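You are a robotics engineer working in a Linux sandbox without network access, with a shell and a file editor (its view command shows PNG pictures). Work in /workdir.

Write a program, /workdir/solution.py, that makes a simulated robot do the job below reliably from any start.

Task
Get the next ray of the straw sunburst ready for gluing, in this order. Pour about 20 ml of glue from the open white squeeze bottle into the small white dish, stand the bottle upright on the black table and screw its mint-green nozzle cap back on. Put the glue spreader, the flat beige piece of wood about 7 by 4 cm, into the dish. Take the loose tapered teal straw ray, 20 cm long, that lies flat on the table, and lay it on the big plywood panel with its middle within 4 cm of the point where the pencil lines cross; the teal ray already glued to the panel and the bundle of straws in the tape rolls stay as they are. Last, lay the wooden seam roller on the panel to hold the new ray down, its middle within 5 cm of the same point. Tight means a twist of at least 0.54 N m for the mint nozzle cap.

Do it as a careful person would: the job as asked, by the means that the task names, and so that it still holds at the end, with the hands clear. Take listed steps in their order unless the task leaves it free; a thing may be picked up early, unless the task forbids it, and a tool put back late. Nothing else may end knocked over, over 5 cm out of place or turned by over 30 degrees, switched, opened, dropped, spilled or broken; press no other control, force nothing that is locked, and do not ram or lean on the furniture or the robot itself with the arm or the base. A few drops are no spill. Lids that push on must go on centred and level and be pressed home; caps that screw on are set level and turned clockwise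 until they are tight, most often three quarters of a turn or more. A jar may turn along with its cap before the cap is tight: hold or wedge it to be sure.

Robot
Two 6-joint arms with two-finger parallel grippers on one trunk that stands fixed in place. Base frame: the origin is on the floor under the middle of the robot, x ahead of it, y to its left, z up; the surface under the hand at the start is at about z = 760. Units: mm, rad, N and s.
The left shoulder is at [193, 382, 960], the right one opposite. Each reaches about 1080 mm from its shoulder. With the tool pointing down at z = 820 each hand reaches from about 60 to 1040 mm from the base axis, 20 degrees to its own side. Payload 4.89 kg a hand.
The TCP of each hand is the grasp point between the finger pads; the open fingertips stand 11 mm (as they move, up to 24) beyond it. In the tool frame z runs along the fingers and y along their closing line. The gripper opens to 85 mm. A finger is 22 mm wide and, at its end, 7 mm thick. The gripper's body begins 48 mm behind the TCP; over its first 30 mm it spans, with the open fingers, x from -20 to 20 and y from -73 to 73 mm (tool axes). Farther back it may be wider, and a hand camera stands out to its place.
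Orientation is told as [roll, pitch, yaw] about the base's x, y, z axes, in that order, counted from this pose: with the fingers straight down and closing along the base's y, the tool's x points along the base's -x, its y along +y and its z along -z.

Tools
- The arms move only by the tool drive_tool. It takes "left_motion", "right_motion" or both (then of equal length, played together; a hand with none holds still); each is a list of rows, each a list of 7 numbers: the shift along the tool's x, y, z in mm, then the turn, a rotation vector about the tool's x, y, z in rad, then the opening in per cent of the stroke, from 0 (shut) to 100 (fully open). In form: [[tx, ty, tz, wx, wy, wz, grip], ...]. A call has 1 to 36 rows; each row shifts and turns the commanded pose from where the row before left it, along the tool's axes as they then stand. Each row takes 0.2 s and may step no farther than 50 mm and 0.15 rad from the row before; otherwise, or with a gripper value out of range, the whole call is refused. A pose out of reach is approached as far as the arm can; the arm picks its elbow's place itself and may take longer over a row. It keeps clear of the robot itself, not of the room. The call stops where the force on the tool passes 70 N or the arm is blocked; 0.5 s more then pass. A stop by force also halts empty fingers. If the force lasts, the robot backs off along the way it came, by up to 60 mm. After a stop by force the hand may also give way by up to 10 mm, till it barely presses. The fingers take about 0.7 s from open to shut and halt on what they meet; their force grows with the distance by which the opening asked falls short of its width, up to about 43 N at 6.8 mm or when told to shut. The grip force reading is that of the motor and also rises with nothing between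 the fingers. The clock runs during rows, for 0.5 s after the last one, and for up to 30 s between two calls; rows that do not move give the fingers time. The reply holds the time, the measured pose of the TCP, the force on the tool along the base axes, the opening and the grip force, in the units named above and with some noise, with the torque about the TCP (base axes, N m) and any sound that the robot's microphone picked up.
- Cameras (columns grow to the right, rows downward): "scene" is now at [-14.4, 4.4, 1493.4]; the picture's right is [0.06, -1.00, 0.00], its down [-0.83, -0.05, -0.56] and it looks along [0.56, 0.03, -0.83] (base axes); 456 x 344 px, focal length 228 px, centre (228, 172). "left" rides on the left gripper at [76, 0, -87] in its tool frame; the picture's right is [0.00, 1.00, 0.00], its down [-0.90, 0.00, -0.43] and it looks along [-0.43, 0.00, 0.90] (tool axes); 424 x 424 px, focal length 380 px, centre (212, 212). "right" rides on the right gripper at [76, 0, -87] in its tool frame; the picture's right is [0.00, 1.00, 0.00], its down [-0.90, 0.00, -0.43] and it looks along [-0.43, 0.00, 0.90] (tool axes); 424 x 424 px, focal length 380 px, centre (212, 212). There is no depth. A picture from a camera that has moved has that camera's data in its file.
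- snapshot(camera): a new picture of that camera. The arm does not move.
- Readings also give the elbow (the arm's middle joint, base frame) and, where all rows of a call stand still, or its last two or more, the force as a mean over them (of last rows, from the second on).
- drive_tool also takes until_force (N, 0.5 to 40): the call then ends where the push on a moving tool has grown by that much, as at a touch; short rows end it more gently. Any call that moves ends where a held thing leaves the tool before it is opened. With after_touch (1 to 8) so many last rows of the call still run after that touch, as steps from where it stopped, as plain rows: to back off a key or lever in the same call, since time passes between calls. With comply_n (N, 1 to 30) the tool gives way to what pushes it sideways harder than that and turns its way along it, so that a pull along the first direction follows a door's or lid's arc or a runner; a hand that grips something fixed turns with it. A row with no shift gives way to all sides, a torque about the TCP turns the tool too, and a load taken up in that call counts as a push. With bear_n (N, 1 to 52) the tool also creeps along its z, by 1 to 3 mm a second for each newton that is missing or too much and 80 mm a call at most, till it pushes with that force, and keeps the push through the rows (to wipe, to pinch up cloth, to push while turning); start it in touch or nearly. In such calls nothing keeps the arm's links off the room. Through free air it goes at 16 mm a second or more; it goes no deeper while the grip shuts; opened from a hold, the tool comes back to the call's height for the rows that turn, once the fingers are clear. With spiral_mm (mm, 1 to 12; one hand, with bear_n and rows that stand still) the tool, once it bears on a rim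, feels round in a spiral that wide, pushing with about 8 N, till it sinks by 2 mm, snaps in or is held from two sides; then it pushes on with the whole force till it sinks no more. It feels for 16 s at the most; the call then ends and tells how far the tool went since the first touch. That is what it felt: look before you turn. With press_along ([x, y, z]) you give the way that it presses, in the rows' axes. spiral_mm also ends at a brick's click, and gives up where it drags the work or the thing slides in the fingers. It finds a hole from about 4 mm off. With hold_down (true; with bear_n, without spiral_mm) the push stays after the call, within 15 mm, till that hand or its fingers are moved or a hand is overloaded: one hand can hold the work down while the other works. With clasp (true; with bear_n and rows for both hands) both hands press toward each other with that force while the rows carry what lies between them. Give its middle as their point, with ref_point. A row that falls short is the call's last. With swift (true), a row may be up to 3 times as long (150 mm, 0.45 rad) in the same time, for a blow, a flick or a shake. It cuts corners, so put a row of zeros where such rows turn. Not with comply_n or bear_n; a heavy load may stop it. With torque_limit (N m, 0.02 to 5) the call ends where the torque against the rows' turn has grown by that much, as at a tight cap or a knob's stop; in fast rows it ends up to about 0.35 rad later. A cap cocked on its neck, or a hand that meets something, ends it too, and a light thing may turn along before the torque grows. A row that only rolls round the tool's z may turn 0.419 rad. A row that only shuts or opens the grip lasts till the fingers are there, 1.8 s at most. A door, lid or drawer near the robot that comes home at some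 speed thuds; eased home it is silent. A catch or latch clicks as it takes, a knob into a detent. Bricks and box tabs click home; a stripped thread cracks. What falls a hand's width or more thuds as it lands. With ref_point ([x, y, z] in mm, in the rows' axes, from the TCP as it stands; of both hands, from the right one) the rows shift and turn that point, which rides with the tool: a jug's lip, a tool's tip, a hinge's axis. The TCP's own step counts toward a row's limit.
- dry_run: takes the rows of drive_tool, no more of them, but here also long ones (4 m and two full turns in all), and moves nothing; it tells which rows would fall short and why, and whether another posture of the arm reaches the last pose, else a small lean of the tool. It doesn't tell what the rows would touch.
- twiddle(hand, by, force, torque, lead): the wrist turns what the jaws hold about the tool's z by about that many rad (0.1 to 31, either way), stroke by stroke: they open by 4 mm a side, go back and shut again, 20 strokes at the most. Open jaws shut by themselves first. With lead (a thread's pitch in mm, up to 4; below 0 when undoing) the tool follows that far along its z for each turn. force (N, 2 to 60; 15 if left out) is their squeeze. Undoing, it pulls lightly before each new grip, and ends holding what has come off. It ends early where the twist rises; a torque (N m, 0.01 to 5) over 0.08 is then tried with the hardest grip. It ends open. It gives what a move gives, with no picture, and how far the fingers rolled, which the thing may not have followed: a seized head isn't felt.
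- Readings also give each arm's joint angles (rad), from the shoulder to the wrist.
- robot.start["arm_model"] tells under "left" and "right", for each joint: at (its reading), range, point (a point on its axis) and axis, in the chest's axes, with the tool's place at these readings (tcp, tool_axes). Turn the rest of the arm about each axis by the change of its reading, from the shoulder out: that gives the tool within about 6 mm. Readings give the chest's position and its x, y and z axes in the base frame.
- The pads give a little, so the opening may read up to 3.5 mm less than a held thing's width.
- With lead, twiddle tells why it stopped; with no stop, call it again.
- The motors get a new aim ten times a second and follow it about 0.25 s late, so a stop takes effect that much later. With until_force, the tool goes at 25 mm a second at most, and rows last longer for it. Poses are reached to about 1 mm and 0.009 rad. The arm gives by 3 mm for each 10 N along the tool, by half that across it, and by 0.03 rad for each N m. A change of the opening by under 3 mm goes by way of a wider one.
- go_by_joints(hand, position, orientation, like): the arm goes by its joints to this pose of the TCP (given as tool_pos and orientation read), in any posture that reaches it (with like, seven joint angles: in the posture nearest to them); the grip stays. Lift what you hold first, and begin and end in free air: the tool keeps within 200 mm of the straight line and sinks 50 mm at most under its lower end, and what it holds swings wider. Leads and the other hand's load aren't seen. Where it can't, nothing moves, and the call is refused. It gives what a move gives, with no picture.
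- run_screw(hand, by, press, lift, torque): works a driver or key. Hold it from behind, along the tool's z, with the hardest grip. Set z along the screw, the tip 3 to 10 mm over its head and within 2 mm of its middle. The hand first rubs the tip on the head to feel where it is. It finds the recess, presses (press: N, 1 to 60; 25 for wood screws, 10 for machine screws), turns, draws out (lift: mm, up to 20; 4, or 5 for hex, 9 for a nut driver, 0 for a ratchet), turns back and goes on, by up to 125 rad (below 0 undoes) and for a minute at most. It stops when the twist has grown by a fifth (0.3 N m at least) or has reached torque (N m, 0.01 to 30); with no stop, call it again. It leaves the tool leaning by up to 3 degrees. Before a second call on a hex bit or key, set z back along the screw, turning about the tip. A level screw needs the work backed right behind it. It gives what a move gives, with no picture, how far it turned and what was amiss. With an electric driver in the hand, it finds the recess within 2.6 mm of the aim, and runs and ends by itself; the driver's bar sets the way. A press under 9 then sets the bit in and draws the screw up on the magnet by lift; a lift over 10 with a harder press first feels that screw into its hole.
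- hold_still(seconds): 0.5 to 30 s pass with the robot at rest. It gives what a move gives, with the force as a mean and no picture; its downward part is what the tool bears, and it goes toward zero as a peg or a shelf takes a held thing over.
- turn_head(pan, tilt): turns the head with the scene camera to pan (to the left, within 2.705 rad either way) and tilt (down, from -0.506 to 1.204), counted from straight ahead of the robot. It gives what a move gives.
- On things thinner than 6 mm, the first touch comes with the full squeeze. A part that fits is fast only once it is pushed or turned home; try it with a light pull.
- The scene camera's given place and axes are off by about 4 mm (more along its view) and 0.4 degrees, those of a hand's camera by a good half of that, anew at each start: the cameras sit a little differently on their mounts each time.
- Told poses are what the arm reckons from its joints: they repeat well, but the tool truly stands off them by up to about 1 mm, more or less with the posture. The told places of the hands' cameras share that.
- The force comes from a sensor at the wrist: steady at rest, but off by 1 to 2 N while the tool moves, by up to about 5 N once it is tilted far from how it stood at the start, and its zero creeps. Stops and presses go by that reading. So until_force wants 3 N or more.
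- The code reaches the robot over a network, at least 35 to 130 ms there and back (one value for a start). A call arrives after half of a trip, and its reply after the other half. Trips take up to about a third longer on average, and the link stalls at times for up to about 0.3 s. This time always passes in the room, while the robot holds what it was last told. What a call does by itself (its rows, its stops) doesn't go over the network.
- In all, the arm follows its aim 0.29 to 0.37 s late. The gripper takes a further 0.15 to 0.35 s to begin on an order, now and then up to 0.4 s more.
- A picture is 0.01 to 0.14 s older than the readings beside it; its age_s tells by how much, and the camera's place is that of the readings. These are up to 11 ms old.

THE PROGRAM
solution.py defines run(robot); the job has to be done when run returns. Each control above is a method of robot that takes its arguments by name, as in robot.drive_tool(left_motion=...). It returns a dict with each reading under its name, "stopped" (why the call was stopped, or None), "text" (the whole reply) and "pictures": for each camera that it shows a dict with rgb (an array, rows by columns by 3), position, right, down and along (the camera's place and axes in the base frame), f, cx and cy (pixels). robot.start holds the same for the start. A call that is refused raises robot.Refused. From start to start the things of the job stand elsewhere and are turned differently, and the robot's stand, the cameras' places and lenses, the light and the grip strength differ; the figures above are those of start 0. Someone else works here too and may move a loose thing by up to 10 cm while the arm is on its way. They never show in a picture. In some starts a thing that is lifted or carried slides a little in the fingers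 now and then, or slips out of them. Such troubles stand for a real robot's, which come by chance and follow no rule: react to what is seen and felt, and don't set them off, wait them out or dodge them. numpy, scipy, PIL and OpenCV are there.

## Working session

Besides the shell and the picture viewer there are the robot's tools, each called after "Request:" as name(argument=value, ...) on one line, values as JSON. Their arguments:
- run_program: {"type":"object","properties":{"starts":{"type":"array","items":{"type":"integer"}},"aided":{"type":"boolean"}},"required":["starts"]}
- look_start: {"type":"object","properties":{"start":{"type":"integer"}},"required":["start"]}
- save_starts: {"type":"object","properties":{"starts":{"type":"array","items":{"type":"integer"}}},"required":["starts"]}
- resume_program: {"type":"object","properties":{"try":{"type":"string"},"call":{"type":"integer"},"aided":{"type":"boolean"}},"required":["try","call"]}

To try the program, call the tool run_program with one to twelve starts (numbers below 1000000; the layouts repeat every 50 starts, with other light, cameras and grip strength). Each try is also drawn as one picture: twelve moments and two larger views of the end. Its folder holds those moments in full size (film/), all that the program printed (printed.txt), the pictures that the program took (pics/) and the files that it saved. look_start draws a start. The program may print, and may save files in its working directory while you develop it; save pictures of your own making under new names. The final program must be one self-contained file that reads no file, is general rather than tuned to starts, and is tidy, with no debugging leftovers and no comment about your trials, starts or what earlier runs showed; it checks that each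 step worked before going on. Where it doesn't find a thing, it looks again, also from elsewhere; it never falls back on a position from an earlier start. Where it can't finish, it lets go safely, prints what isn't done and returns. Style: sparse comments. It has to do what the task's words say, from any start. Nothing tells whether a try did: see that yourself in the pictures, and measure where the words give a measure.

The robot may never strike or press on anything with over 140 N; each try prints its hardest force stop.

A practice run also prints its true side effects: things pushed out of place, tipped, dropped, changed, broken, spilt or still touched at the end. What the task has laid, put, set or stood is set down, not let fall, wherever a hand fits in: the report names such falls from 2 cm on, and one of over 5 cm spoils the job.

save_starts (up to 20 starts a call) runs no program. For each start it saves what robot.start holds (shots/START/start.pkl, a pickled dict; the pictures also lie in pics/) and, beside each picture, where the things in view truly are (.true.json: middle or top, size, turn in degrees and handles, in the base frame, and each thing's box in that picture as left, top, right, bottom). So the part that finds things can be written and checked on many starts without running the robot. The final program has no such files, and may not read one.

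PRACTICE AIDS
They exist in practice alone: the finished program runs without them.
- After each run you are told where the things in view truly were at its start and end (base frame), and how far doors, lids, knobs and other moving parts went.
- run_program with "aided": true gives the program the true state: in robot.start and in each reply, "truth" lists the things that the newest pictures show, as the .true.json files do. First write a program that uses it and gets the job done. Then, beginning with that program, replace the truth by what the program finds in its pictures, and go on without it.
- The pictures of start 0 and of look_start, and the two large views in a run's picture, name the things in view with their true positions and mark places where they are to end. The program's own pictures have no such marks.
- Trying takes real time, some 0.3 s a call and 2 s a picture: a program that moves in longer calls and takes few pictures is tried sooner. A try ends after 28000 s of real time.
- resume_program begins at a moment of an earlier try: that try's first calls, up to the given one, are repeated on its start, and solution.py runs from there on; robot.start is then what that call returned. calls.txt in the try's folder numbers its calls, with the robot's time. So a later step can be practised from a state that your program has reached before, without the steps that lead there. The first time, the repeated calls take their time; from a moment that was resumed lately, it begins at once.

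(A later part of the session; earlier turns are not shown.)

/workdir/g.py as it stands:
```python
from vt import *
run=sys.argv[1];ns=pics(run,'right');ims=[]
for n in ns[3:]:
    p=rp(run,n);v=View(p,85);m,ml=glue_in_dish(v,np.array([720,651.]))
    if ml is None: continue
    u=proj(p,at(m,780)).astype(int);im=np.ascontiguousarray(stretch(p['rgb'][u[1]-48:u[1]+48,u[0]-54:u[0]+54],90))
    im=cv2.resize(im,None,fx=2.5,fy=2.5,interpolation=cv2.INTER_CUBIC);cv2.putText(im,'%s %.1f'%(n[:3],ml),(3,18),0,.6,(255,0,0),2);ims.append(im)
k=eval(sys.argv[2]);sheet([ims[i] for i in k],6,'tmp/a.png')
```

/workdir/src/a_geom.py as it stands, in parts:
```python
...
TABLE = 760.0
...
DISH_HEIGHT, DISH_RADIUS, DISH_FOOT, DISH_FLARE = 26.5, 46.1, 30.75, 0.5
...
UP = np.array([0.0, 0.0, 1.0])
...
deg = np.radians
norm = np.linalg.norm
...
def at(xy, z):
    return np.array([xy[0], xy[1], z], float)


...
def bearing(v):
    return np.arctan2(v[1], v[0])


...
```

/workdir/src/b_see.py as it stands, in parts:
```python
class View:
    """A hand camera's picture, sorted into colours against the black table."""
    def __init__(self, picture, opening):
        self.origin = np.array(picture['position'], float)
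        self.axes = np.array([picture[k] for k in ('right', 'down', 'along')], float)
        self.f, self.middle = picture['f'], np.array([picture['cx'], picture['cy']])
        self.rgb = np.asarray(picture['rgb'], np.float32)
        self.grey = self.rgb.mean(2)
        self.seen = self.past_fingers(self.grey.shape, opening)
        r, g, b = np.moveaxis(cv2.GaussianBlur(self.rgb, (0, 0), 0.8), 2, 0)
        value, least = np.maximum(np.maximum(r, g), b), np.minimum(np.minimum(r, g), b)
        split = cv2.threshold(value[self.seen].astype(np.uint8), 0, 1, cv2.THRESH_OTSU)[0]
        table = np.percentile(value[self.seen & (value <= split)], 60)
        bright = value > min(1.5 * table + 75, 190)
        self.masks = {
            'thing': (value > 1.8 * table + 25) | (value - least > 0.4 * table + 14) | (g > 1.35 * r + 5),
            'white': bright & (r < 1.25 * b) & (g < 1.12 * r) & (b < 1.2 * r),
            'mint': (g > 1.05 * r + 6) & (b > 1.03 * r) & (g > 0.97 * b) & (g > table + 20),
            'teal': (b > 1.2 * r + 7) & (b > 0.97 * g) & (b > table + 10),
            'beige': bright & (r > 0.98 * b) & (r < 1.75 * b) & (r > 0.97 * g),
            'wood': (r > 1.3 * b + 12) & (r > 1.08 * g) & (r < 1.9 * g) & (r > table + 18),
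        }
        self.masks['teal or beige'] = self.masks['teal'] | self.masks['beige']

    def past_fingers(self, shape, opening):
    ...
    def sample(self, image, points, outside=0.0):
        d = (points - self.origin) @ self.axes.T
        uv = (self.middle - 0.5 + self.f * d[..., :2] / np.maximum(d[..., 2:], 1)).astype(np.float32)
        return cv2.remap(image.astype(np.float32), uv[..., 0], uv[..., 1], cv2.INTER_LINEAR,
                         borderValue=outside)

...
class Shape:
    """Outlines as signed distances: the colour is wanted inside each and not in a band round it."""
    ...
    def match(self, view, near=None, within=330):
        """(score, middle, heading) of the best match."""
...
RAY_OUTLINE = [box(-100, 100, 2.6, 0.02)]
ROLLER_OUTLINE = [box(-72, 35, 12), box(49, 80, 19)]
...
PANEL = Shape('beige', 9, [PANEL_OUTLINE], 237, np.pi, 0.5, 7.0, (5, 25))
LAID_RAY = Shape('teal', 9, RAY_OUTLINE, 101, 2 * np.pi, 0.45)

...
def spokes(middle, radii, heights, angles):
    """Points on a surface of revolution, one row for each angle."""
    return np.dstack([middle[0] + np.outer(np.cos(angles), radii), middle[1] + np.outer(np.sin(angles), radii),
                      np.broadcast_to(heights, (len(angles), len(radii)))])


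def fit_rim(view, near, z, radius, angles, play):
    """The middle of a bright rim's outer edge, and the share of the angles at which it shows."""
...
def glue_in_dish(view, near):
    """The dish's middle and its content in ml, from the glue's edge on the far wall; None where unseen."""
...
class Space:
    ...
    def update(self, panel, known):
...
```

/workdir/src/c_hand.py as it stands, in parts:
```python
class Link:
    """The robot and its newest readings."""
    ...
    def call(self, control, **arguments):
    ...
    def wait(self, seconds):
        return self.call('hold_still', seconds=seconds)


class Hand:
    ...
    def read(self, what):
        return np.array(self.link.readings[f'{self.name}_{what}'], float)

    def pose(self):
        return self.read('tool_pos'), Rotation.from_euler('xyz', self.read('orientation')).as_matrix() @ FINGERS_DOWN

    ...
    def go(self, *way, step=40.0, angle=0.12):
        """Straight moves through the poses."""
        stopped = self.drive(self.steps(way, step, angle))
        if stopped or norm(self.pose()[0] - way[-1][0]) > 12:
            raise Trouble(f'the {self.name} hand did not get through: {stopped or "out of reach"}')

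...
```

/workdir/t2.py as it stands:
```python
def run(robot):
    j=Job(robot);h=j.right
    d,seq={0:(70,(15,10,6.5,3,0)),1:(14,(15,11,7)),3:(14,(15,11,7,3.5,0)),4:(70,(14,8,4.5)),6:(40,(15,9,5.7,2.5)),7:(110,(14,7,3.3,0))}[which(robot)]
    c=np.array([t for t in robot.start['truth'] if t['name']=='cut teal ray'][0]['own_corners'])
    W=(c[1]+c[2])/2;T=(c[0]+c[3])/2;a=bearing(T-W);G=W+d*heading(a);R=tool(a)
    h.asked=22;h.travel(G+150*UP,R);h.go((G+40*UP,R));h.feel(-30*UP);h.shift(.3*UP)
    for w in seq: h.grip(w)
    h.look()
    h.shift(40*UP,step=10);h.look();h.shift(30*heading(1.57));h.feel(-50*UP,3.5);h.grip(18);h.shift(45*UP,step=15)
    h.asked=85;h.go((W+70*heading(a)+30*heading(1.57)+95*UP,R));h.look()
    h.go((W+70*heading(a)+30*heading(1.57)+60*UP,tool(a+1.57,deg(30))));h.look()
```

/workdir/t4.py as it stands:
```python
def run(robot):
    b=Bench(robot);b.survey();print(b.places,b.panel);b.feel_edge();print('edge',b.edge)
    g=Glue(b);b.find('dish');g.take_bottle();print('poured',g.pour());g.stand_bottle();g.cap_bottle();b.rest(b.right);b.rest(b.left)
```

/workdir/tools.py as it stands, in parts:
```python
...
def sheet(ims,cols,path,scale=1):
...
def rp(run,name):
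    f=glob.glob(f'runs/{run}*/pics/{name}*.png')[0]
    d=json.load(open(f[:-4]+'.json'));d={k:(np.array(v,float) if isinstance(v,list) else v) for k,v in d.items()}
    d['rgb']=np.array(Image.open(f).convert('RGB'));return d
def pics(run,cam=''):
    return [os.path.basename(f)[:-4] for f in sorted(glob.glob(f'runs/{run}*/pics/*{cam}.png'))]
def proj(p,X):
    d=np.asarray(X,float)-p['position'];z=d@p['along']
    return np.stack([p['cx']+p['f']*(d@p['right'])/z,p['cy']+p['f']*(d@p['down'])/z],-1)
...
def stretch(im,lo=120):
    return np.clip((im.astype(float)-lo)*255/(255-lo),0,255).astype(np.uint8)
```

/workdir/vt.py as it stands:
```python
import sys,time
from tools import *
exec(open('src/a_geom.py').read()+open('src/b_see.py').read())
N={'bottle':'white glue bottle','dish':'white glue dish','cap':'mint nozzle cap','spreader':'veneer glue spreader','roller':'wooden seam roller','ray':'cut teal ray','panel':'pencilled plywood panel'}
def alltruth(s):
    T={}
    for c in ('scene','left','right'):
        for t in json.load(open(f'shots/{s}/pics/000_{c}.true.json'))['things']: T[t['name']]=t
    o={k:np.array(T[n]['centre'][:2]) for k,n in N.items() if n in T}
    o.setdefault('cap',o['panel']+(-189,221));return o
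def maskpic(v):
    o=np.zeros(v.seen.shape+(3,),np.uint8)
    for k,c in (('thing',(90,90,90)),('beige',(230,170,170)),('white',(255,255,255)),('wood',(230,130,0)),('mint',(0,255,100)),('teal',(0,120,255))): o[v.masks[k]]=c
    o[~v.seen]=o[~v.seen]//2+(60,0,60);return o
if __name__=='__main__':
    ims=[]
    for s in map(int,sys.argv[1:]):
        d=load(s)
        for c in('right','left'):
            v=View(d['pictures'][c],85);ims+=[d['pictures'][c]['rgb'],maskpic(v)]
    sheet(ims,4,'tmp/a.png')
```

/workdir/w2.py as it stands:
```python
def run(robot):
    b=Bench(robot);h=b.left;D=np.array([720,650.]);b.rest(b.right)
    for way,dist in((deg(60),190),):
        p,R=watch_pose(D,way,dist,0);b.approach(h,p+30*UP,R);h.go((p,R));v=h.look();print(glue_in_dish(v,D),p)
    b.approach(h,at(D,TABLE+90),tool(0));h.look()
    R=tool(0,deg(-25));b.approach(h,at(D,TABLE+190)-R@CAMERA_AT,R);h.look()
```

Request:
resume_program(try="015_start0", call=183)

```text
start 0: the program ran to its end; ended at 281 s after 12 calls; force stops 0; side effects: none; picture: runs/018_start0/film.png
truly, at the start (base frame, mm): white glue bottle middle [491.0, 637.0, 833.0], turned 23.0 degrees; white glue dish middle [720.0, 650.0, 774.0], turned 90.0 degrees; black work table top [760.0, 250.0, 760.0], turned 90.0 degrees; veneer glue spreader middle [835.0, 563.0, 762.0], turned 73.0 degrees; cut teal ray middle [600.0, -80.0, 760.0], its own corners [[700.0, -84.0, 760.0], [500.0, -71.0, 760.0], [500.0, -80.0, 760.0], [700.0, -85.0, 760.0]], 100% lying open; pencilled plywood panel middle [699.0, 249.0, 765.0], turned 135.0 degrees; wooden seam roller middle [780.0, 59.0, 773.0], turned 135.0 degrees; veneer slip middle [584.0, 34.0, 760.0], turned 92.0 degrees;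 press platen middle [585.0, 985.0, 858.0], slid to 0.0 (shut 0.0, open 58.0); seam roller wheel middle [738.0, 8.0, 775.0], turned to -1.4 degrees (shut 0.0, open 360.0); small hammer middle [604.0, -205.0, 771.0], turned 28.0 degrees
truly, at the end (base frame, mm): white glue bottle middle [502.0, 312.0, 833.0], turned -19.0 degrees; white glue dish middle [720.0, 650.0, 774.0], turned 90.0 degrees; black work table top [760.0, 250.0, 760.0], turned 90.0 degrees; veneer glue spreader middle [835.0, 563.0, 762.0], turned 73.0 degrees; cut teal ray middle [600.0, -80.0, 760.0], its own corners [[700.0, -84.0, 760.0], [500.0, -71.0, 760.0], [500.0, -80.0, 760.0], [700.0, -85.0, 760.0]], 100% lying open; pencilled plywood panel middle [699.0, 249.0, 765.0], turned 135.0 degrees; wooden seam roller middle [780.0, 59.0, 773.0], turned 135.0 degrees; rust straw coaster middle [825.0, 800.0, 765.0], turned 88.0 degrees; masking tape roll middle [656.0, 490.0, 814.0], turned -70.0 degrees; masking tape roll middle [656.0, 489.0, 778.0], turned 160.0 degrees; red glue brush middle [570.0, 725.0, 764.0], turned 6.0 degrees; sponge middle [940.0, 600.0, 776.0]; plywood coaster blank middle [960.0, 720.0, 764.0], turned 93.0 degrees; white straightedge middle [672.0, 380.0, 773.0], turned 90.0 degrees; mint nozzle cap middle [510.0, 470.0, 786.0], turned 90.0 degrees; press platen middle [585.0, 985.0, 858.0], slid to 0.0 (shut 0.0, open 58.0)
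truly, parts that move: press platen slides from 0 (shut) to 58 (open) mm: 0 at the start, 0 to 0 on the way, 0 at the end; seam roller wheel turns from 0 (shut) to 360 (open) degrees: -1.4 at the start, -1.4 to -1.4 on the way, -1.4 at the end
(array([719.17881707, 650.15389165]), np.float64(53.57386854819077)) [699.54660961 614.57368866 864.23752546]
```

Request:
resume_program(try="015_start0", call=21)

```text
start 0: the program ran to its end; ended at 74 s after 12 calls; force stops 0; side effects: none; picture: runs/019_start0/film.png
truly, at the start (base frame, mm): white glue bottle middle [491.0, 637.0, 833.0], turned 23.0 degrees; white glue dish middle [720.0, 650.0, 774.0], turned 90.0 degrees; black work table top [760.0, 250.0, 760.0], turned 90.0 degrees; veneer glue spreader middle [835.0, 563.0, 762.0], turned 73.0 degrees; cut teal ray middle [600.0, -80.0, 760.0], its own corners [[700.0, -84.0, 760.0], [500.0, -71.0, 760.0], [500.0, -80.0, 760.0], [700.0, -85.0, 760.0]], 100% lying open; pencilled plywood panel middle [699.0, 249.0, 765.0], turned 135.0 degrees; wooden seam roller middle [780.0, 59.0, 773.0], turned 135.0 degrees; veneer slip middle [584.0, 34.0, 760.0], turned 92.0 degrees; press platen middle [585.0, 985.0, 858.0], slid to 0.0 (shut 0.0, open 58.0); seam roller wheel middle [738.0, 8.0, 775.0], turned to -1.4 degrees (shut 0.0, open 360.0); small hammer middle [604.0, -205.0, 771.0], turned 28.0 degrees
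truly, at the end (base frame, mm): white glue dish middle [720.0, 650.0, 774.0], turned 90.0 degrees; black work table top [760.0, 250.0, 760.0], turned 90.0 degrees; veneer glue spreader middle [835.0, 563.0, 762.0], turned 73.0 degrees; cut teal ray middle [600.0, -80.0, 760.0], its own corners [[700.0, -84.0, 760.0], [500.0, -71.0, 760.0], [500.0, -80.0, 760.0], [700.0, -85.0, 760.0]], 100% lying open; pencilled plywood panel middle [699.0, 249.0, 765.0], turned 135.0 degrees; wooden seam roller middle [780.0, 59.0, 773.0], turned 135.0 degrees; rust straw coaster middle [825.0, 800.0, 765.0], turned 88.0 degrees; masking tape roll middle [656.0, 490.0, 814.0], turned -70.0 degrees; masking tape roll middle [656.0, 489.0, 778.0], turned 160.0 degrees; sponge middle [940.0, 600.0, 776.0]; red glue brush middle [570.0, 725.0, 764.0], turned 6.0 degrees; plywood coaster blank middle [960.0, 720.0, 764.0], turned 93.0 degrees; white straightedge middle [672.0, 380.0, 773.0], turned 90.0 degrees; mint nozzle cap middle [510.0, 470.0, 786.0], turned 90.0 degrees; press platen middle [585.0, 985.0, 858.0], slid to 0.0 (shut 0.0, open 58.0)
truly, parts that move: press platen slides from 0 (shut) to 58 (open) mm: 0 at the start, 0 to 0 on the way, 0 at the end; seam roller wheel turns from 0 (shut) to 360 (open) degrees: -1.4 at the start, -1.4 to -1.4 on the way, -1.4 at the end
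(array([718.87821381, 649.30807433]), np.float64(33.99693391997987)) [699.54660961 614.57368866 864.23752546]
```

```bash
cd /workdir; python -c "
from tools import *
ims=[]
for run in('019','018'):
    for n in pics(run,'left')[-3:]:
        p=rp(run,n);u=proj(p,np.array([720,650,778.])).astype(int);u=np.clip(u,110,314)
        ims.append(stretch(p['rgb'][u[1]-110:u[1]+110,u[0]-110:u[0]+110],70))
sheet(ims,3,'tmp/a.png',2.2)"
```

```text
(no output)
```

View /workdir/tmp/a.png

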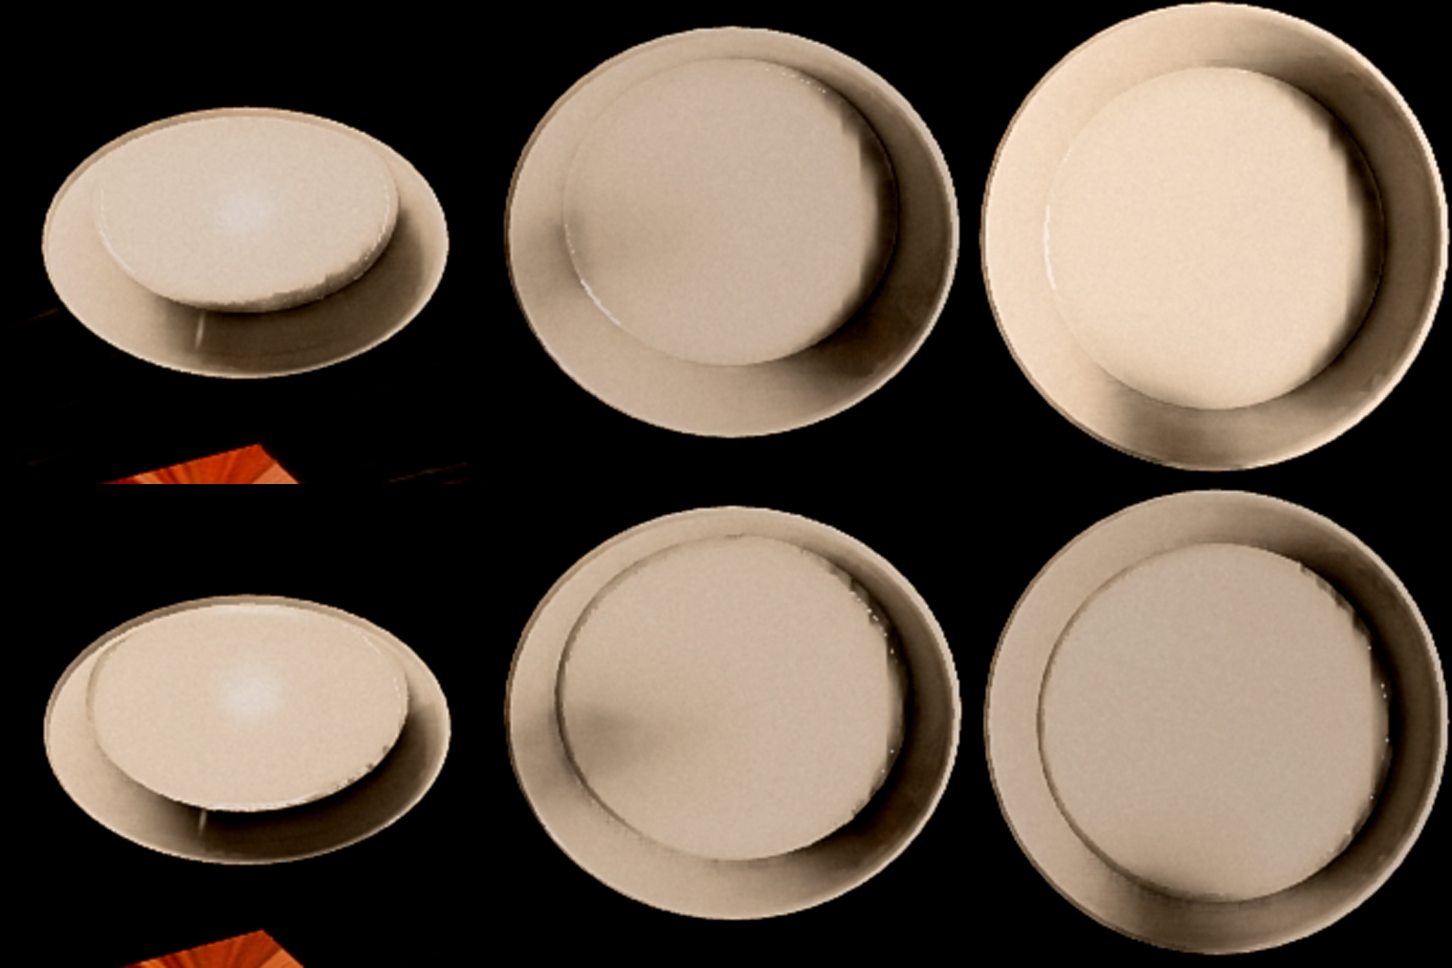

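```bash
cd /workdir; cat > g2.py <<'E'
from vt import *
for run in('019','018'):
    vs=[View(rp(run,n),85) for n in pics(run,'left')[-3:]]
    rays=[]
    for k,v in enumerate(vs):
        far=bearing(np.array([720,650])-v.origin[:2]);A=far+deg(np.arange(-100,101,3)) if k<2 else deg(np.arange(0,360,3))
        c,sh=fit_rim(v,np.array([720,650.]),786.5,46.1,A,8)
        z0=771.5 if run=='019' else 776;r=np.arange(34,41,.05);A=far+deg(np.arange(-90,91,3)) if k==0 else deg(np.arange(0,360,3))
        P=spokes(c,r,z0,A);g=ndimage.gaussian_filter1d(v.sample(v.grey,P),1.5,axis=0);d=-ndimage.gaussian_filter1d(g,7,axis=1,order=1)
        i=d.argmax(1);ok=d.max(1)>.12;E=P[np.arange(len(A)),i][ok]
        rays.append((v.origin,E,c))
        f=least_squares(lambda a:norm(E[:,:2]-a[:2],axis=1)-a[2],[*c,37],loss='cauchy',f_scale=.2);print(run,k,c.round(2),sh,ok.sum(),(f.x-[*c,0]).round(2))
    def res(a):
        return np.concatenate([norm((o+(E-o)*((a[0]-o[2])/(E[:,2:]-o[2])))[:,:2]-c,axis=1)-a[1] for o,E,c in rays])
    print(run,least_squares(res,[z0,37],loss='cauchy',f_scale=.2).x.round(2))
E
python g2.py
```

```text
019 0 [718.93 649.35] 1.0 61 [ 0.04  0.19 36.18]
019 1 [718.37 650.99] 0.9850746268656716 120 [ 0.4  -0.24 36.3 ]
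019 2 [718.94 650.7 ] 1.0 120 [-0.04 -0.1  36.22]
019 [771.78  36.15]
018 0 [719.16 650.14] 1.0 61 [-0.63 -1.08 37.29]
018 1 [718.03 651.09] 0.9850746268656716 120 [ 0.29  0.55 36.64]
018 2 [719.12 650.95] 1.0 120 [ 0.    0.77 36.97]
018 [776.11  36.16]
```

```bash
cd /workdir
cat > w.py <<'E'
def run(robot):
    l=Link(robot);h=Hand(l,'left');h.asked=0
    p,R=h.pose();D=[];off=None
    def f(): return l.wait(0.5)['left_mean force'][2]
    def rows(*r): l.call('drive_tool',left_motion=[[*map(float,R.T@(z*UP)),0,0,0,g] for z,g in r])
    rows((0,90),(0,90));h.asked=76.5
    for k in range(12):
        c=np.array([t for t in robot.snapshot(camera='left')['truth'] if t['name']=='white glue bottle'][0]['centre'])
        off=p-c if off is None else off
        h.go((at(c+off,p[2]),R));l.wait(1);F=[f()]
        for i in range(25):
            rows((0,0),(0,0),(0,0),(3,0));F.append(f())
            rows((-3,0),(0,90),(0,90),(0,90));F.append(f())
        F=np.array(F);D.append(F[1::2]-(F[:-1:2]+F[2::2])/2)
    D=np.array(D);print(D.mean(1).round(2),'mean %.3f +- %.3f sd %.2f'%(D.mean(),D.mean(1).std(ddof=1)/np.sqrt(len(D)),D.std()),h.pose()[0],p)
E
cat src/a_geom.py src/b_see.py src/c_hand.py w.py > solution.py
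```

```text
(no output)
```

Request:
resume_program(try="015_start0", call=30, aided=true)

```text
start 0: the program ran to its end; ended at 1989 s after 1249 calls; force stops 0; side effects: none; picture: runs/020_start0/film.png
truly, at the start (base frame, mm): white glue bottle middle [491.0, 637.0, 833.0], turned 23.0 degrees; white glue dish middle [720.0, 650.0, 774.0], turned 90.0 degrees; black work table top [760.0, 250.0, 760.0], turned 90.0 degrees; veneer glue spreader middle [835.0, 563.0, 762.0], turned 73.0 degrees; cut teal ray middle [600.0, -80.0, 760.0], its own corners [[700.0, -84.0, 760.0], [500.0, -71.0, 760.0], [500.0, -80.0, 760.0], [700.0, -85.0, 760.0]], 100% lying open; pencilled plywood panel middle [699.0, 249.0, 765.0], turned 135.0 degrees; wooden seam roller middle [780.0, 59.0, 773.0], turned 135.0 degrees; veneer slip middle [584.0, 34.0, 760.0], turned 92.0 degrees; press platen middle [585.0, 985.0, 858.0], slid to 0.0 (shut 0.0, open 58.0); seam roller wheel middle [738.0, 8.0, 775.0], turned to -1.4 degrees (shut 0.0, open 360.0); small hammer middle [604.0, -205.0, 771.0], turned 28.0 degrees
truly, at the end (base frame, mm): white glue bottle middle [534.0, 620.0, 833.0], turned 17.0 degrees; white glue dish middle [720.0, 650.0, 774.0], turned 90.0 degrees; black work table top [760.0, 250.0, 760.0], turned 90.0 degrees; veneer glue spreader middle [835.0, 563.0, 762.0], turned 73.0 degrees; cut teal ray middle [600.0, -80.0, 760.0], its own corners [[700.0, -84.0, 760.0], [500.0, -71.0, 760.0], [500.0, -80.0, 760.0], [700.0, -85.0, 760.0]], 100% lying open; pencilled plywood panel middle [699.0, 249.0, 765.0], turned 135.0 degrees; wooden seam roller middle [780.0, 59.0, 773.0], turned 135.0 degrees; mint nozzle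 cap middle [510.0, 470.0, 786.0], turned 90.0 degrees; masking tape roll middle [656.0, 490.0, 814.0], turned -70.0 degrees; masking tape roll middle [656.0, 489.0, 778.0], turned 160.0 degrees; white straightedge middle [672.0, 380.0, 773.0], turned 90.0 degrees; rust straw coaster middle [825.0, 800.0, 765.0], turned 88.0 degrees; press platen middle [585.0, 985.0, 858.0], slid to 0.0 (shut 0.0, open 58.0); sponge middle [940.0, 600.0, 776.0]; golden straw coaster middle [825.0, 930.0, 765.0], turned 92.0 degrees; plywood coaster blank middle [960.0, 720.0, 764.0], turned 93.0 degrees
truly, parts that move: press platen slides from 0 (shut) to 58 (open) mm: 0 at the start, 0 to 0 on the way, 0 at the end; seam roller wheel turns from 0 (shut) to 360 (open) degrees: -1.4 at the start, -1.4 to -1.4 on the way, -1.4 at the end
[-1.96 -1.94 -1.97 -2.   -2.02 -2.05 -1.97 -1.95 -2.02 -2.01 -1.98 -1.98] mean -1.987 +- 0.010 sd 0.20 [526.8 624.5 801.5] [489.2 640.2 801.6]
```

```bash
cd /workdir
cat > g3.py <<'E'
from vt import *
out=[]
for run,ns in(('015',pics('015','right')[3:][16:47]),('008',['059']+pics('008','right'))):
    cols={k:[] for k in range(5)}
    for n in ns:
        v=View(rp('007' if n=='059' else run,n),85);m,ml=glue_in_dish(v,np.array([720,651.]))
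        if m is None: continue
        h=np.arange(5,25,.1)
        for k,a in enumerate((20,45,70,95,120)):
            w=v.sample(v.grey,spokes(m,DISH_FOOT+.5*h,TABLE+h,deg(np.arange(a-10,a+10)))).mean(0);w=(w-w.min())/(w.max()-w.min());cols[k].append(w[::-1])
    im=np.hstack([np.pad(np.array(cols[k]).T.repeat(310//len(cols[k]),1),((0,0),(0,0))) for k in cols]);im=cv2.resize(im,(1550,400),interpolation=cv2.INTER_NEAREST)
    c=cv2.applyColorMap((im*255).astype(np.uint8),cv2.COLORMAP_TURBO)[...,::-1].copy();c[::40]=255;c[:,::310]=0;out.append(c)
sheet(out,1,'tmp/a.png')
E
python g3.py
```

```text
(no output)
```

View /workdir/tmp/a.png

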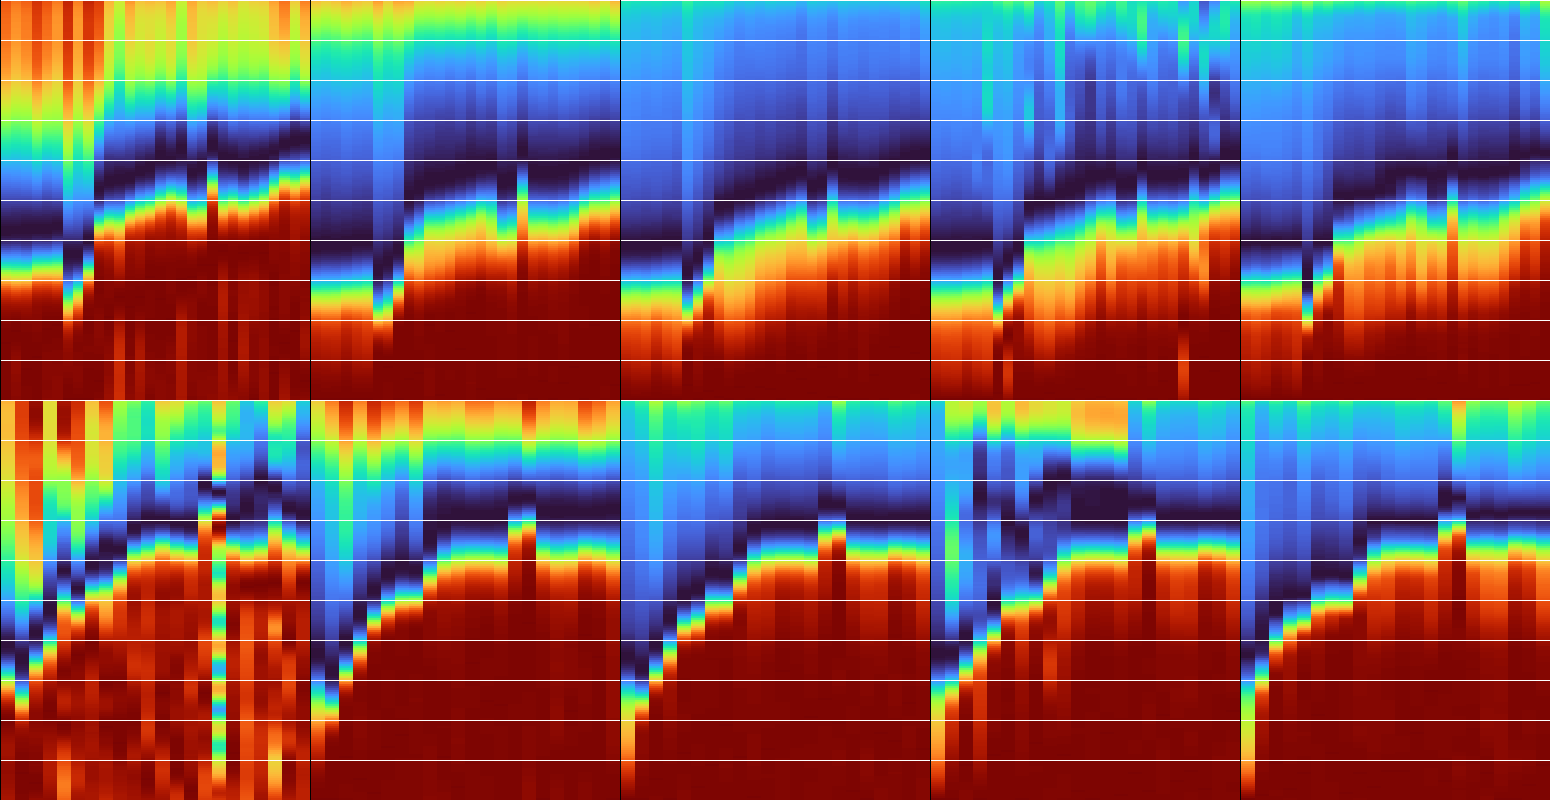

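```bash
cd /workdir; for d in runs/*; do echo $d $(stat -c %y $d/solution.py | cut -c12-19) $(stat -c %y $d/film.png | cut -c12-19) $(tail -n1 $d/calls.txt); done; stat -c '%y %n' w.py w2.py t4.py t3.py t2.py g.py g2.py 2>/dev/null| cut -c12-19,36-; grep -o "^[0-9]* .*'tilt': [0-9]*, 'foot" runs/007_start0/printed.txt | sed "s/\[.*'tilt'/ tilt/" | tail -4
```

```text
runs/004_start0 13:17:50 00:00:00 27 42.7 s snapshot
runs/005_start0 13:23:10 00:00:00 58 200.7 s snapshot
runs/006_start0 13:41:16 00:00:00 57 85.0 s snapshot
runs/007_start0 13:47:40 00:00:00 57 82.8 s snapshot
runs/008_start0 13:56:41 00:00:00 95 125.5 s snapshot
runs/009_start0 15:02:35 00:00:00 51 81.5 s snapshot
runs/010_start0 15:08:03 00:00:00 86 122.1 s snapshot
runs/011_start0 15:42:47 00:00:00 90 185.1 s drive_tool
runs/012_start0 15:52:08 00:00:00 20 28.0 s snapshot
runs/012_start1 15:53:22 00:00:00 18 25.1 s snapshot
runs/012_start3 15:53:22 00:00:00 20 28.2 s snapshot
runs/012_start4 15:53:41 00:00:00 18 25.7 s snapshot
runs/012_start6 15:53:22 00:00:00 19 26.4 s snapshot
runs/012_start7 15:54:55 00:00:00 19 27.0 s snapshot
runs/013_start0 16:00:32 00:00:00 31 43.5 s snapshot
runs/014_start0 16:35:43 00:00:00 34 83.6 s drive_tool
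runs/015_start0 16:41:54 00:00:00 184 266.8 s drive_tool
runs/016_start0 17:12:02 00:00:00 152 279.5 s hold_still
runs/017_start0 17:22:36 00:00:00 299 456.4 s hold_still
runs/018_start0 17:55:10 00:00:00 195 280.5 s snapshot
runs/019_start0 17:59:20 00:00:00 33 73.5 s snapshot
runs/020_start0 18:03:23 00:00:00 1279 1989.1 s hold_still
18:02:59 w.py
17:54:21 w2.py
16:34:09 t4.py
15:59:08 t3.py
15:50:34 t2.py
17:09:28 g.py
18:02:22 g2.py
80 67.9  tilt: 80, 'foot
84 71.2  tilt: 84, 'foot
88 74.6  tilt: 88, 'foot
92 77.9  tilt: 0, 'foot
```

```bash
cd /workdir
cat > g4.py <<'E'
from vt import *
ims=[]
for run,n in [('013',pics('013','right')[-1]),('013',pics('013','right')[-2])]+[('011',n) for n in pics('011','left')[-8:]]:
    p=rp(run,n);v=View(p,85);ims+=[p['rgb'].copy(),maskpic(v)];cv2.putText(ims[-2],run+' '+n,(5,20),0,.7,(0,255,0),2)
sheet(ims,6,'tmp/a.png',.62)
E
python g4.py
```

```text
(no output)
```

View /workdir/tmp/a.png

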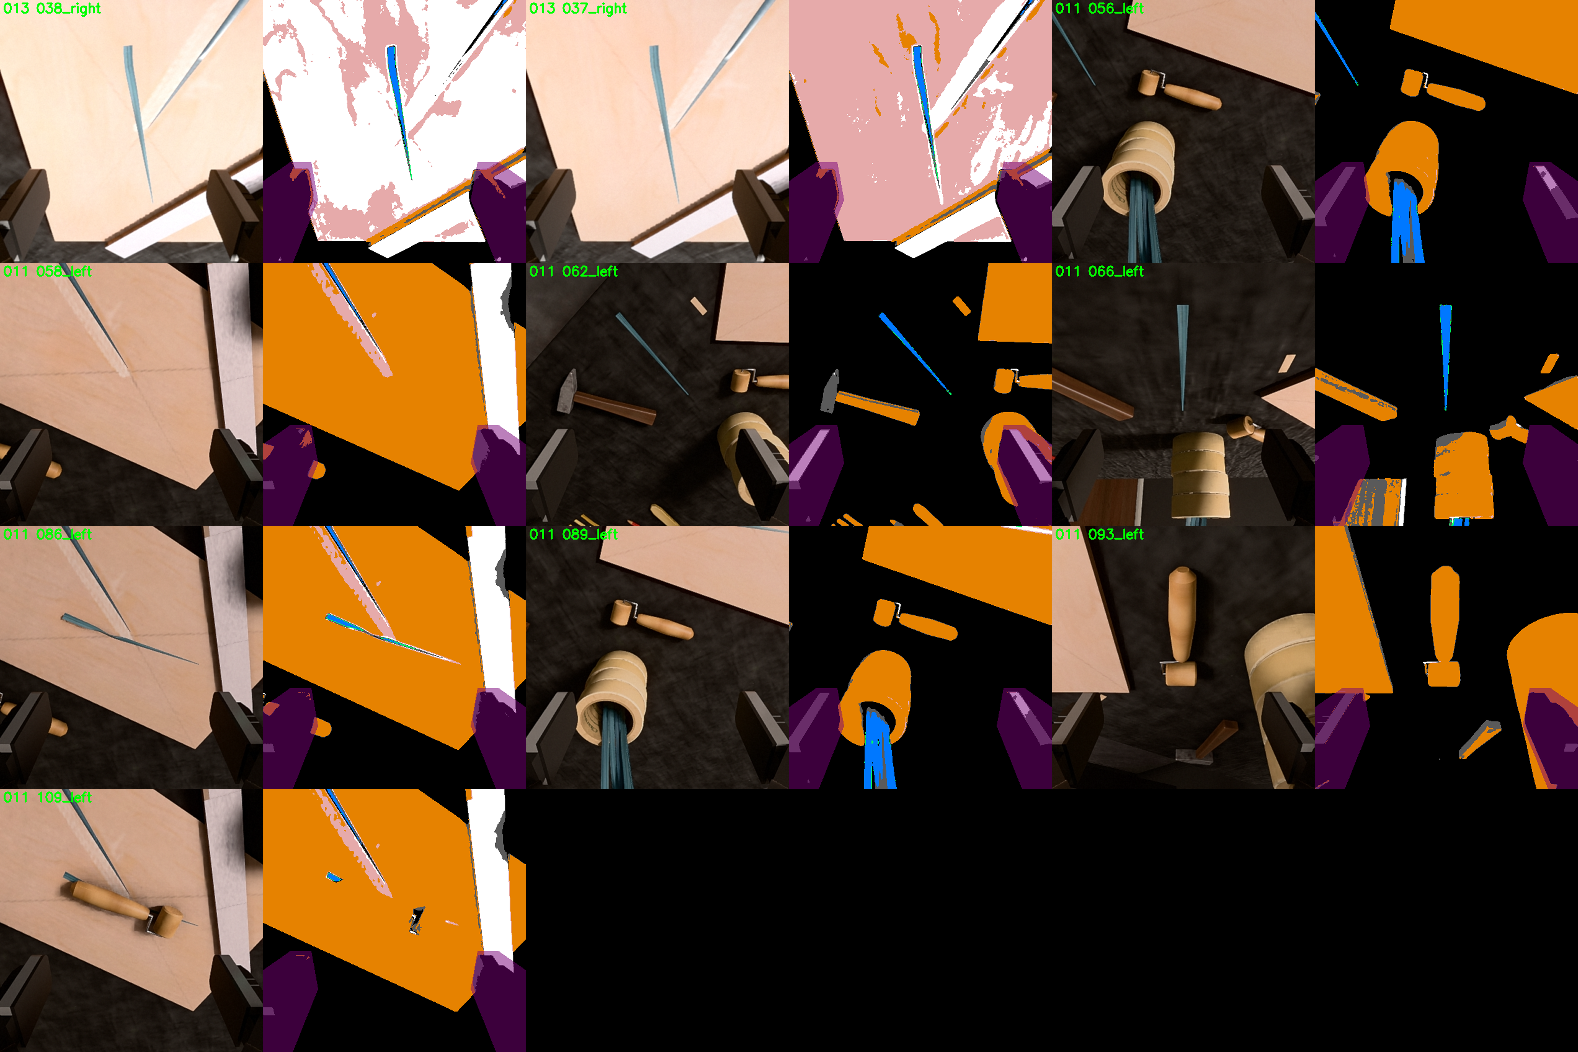

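```bash
cd /workdir; python - <<'E'
s=open('src/b_see.py').read()
s=s.replace("""        self.masks['teal or beige'] = self.masks['teal'] | self.masks['beige']
""","""        tint = (b + 20) / (r + 20)
        tint /= np.median(tint[self.seen & (value > split)])
        self.masks.update({'teal or beige': self.masks['teal'] | self.masks['beige'],
                           'bluer': tint > 1.16, 'yellower': tint < 0.87})
""")
s=s.replace("""LAID_RAY = Shape('teal', 9, RAY_OUTLINE, 101, 2 * np.pi, 0.45)""",
"""LAID_RAY = Shape('bluer', 9, RAY_OUTLINE, 101, 2 * np.pi, 0.4)
LAID_ROLLER = Shape('yellower', 23, ROLLER_OUTLINE, 82, 2 * np.pi, 0.4, 4.0, (7, 13))""")
open('src/b_see.py','w').write(s)
E
cat > g4.py <<'E'
from vt import *
for run,n in [('013','038'),('013','037'),('011','058'),('011','086'),('011','109')]:
    v=View(rp(run,n),85);print(run,n,[(round(float(s),2),xy.round(),round(np.degrees(a))) for s,xy,a in (S.match(v,np.array([705,245.]),40) for S in(LAID_RAY,LAID_ROLLER))])
ims=[]
for n in pics('011','left')[3:-8]:
    p=rp('011',n);ims.append(p['rgb'].copy());cv2.putText(ims[-1],n,(5,20),0,.7,(0,255,0),2)
sheet(ims,4,'tmp/a.png',.8)
E
python g4.py
```

```text
013 038 [(0.79, array([716., 262.]), 54), (0.0, array([748., 269.]), 93)]
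013 037 [(0.84, array([716., 262.]), 54), (0.0, array([736., 269.]), 92)]
011 058 [(0.54, array([667., 242.]), 15), (0.0, array([749., 221.]), 143)]
011 086 [(0.77, array([710., 252.]), 54), (0.0, array([682., 214.]), 360)]
011 109 [(0.56, array([659., 239.]), 15), (0.9, array([701., 236.]), 56)]
```

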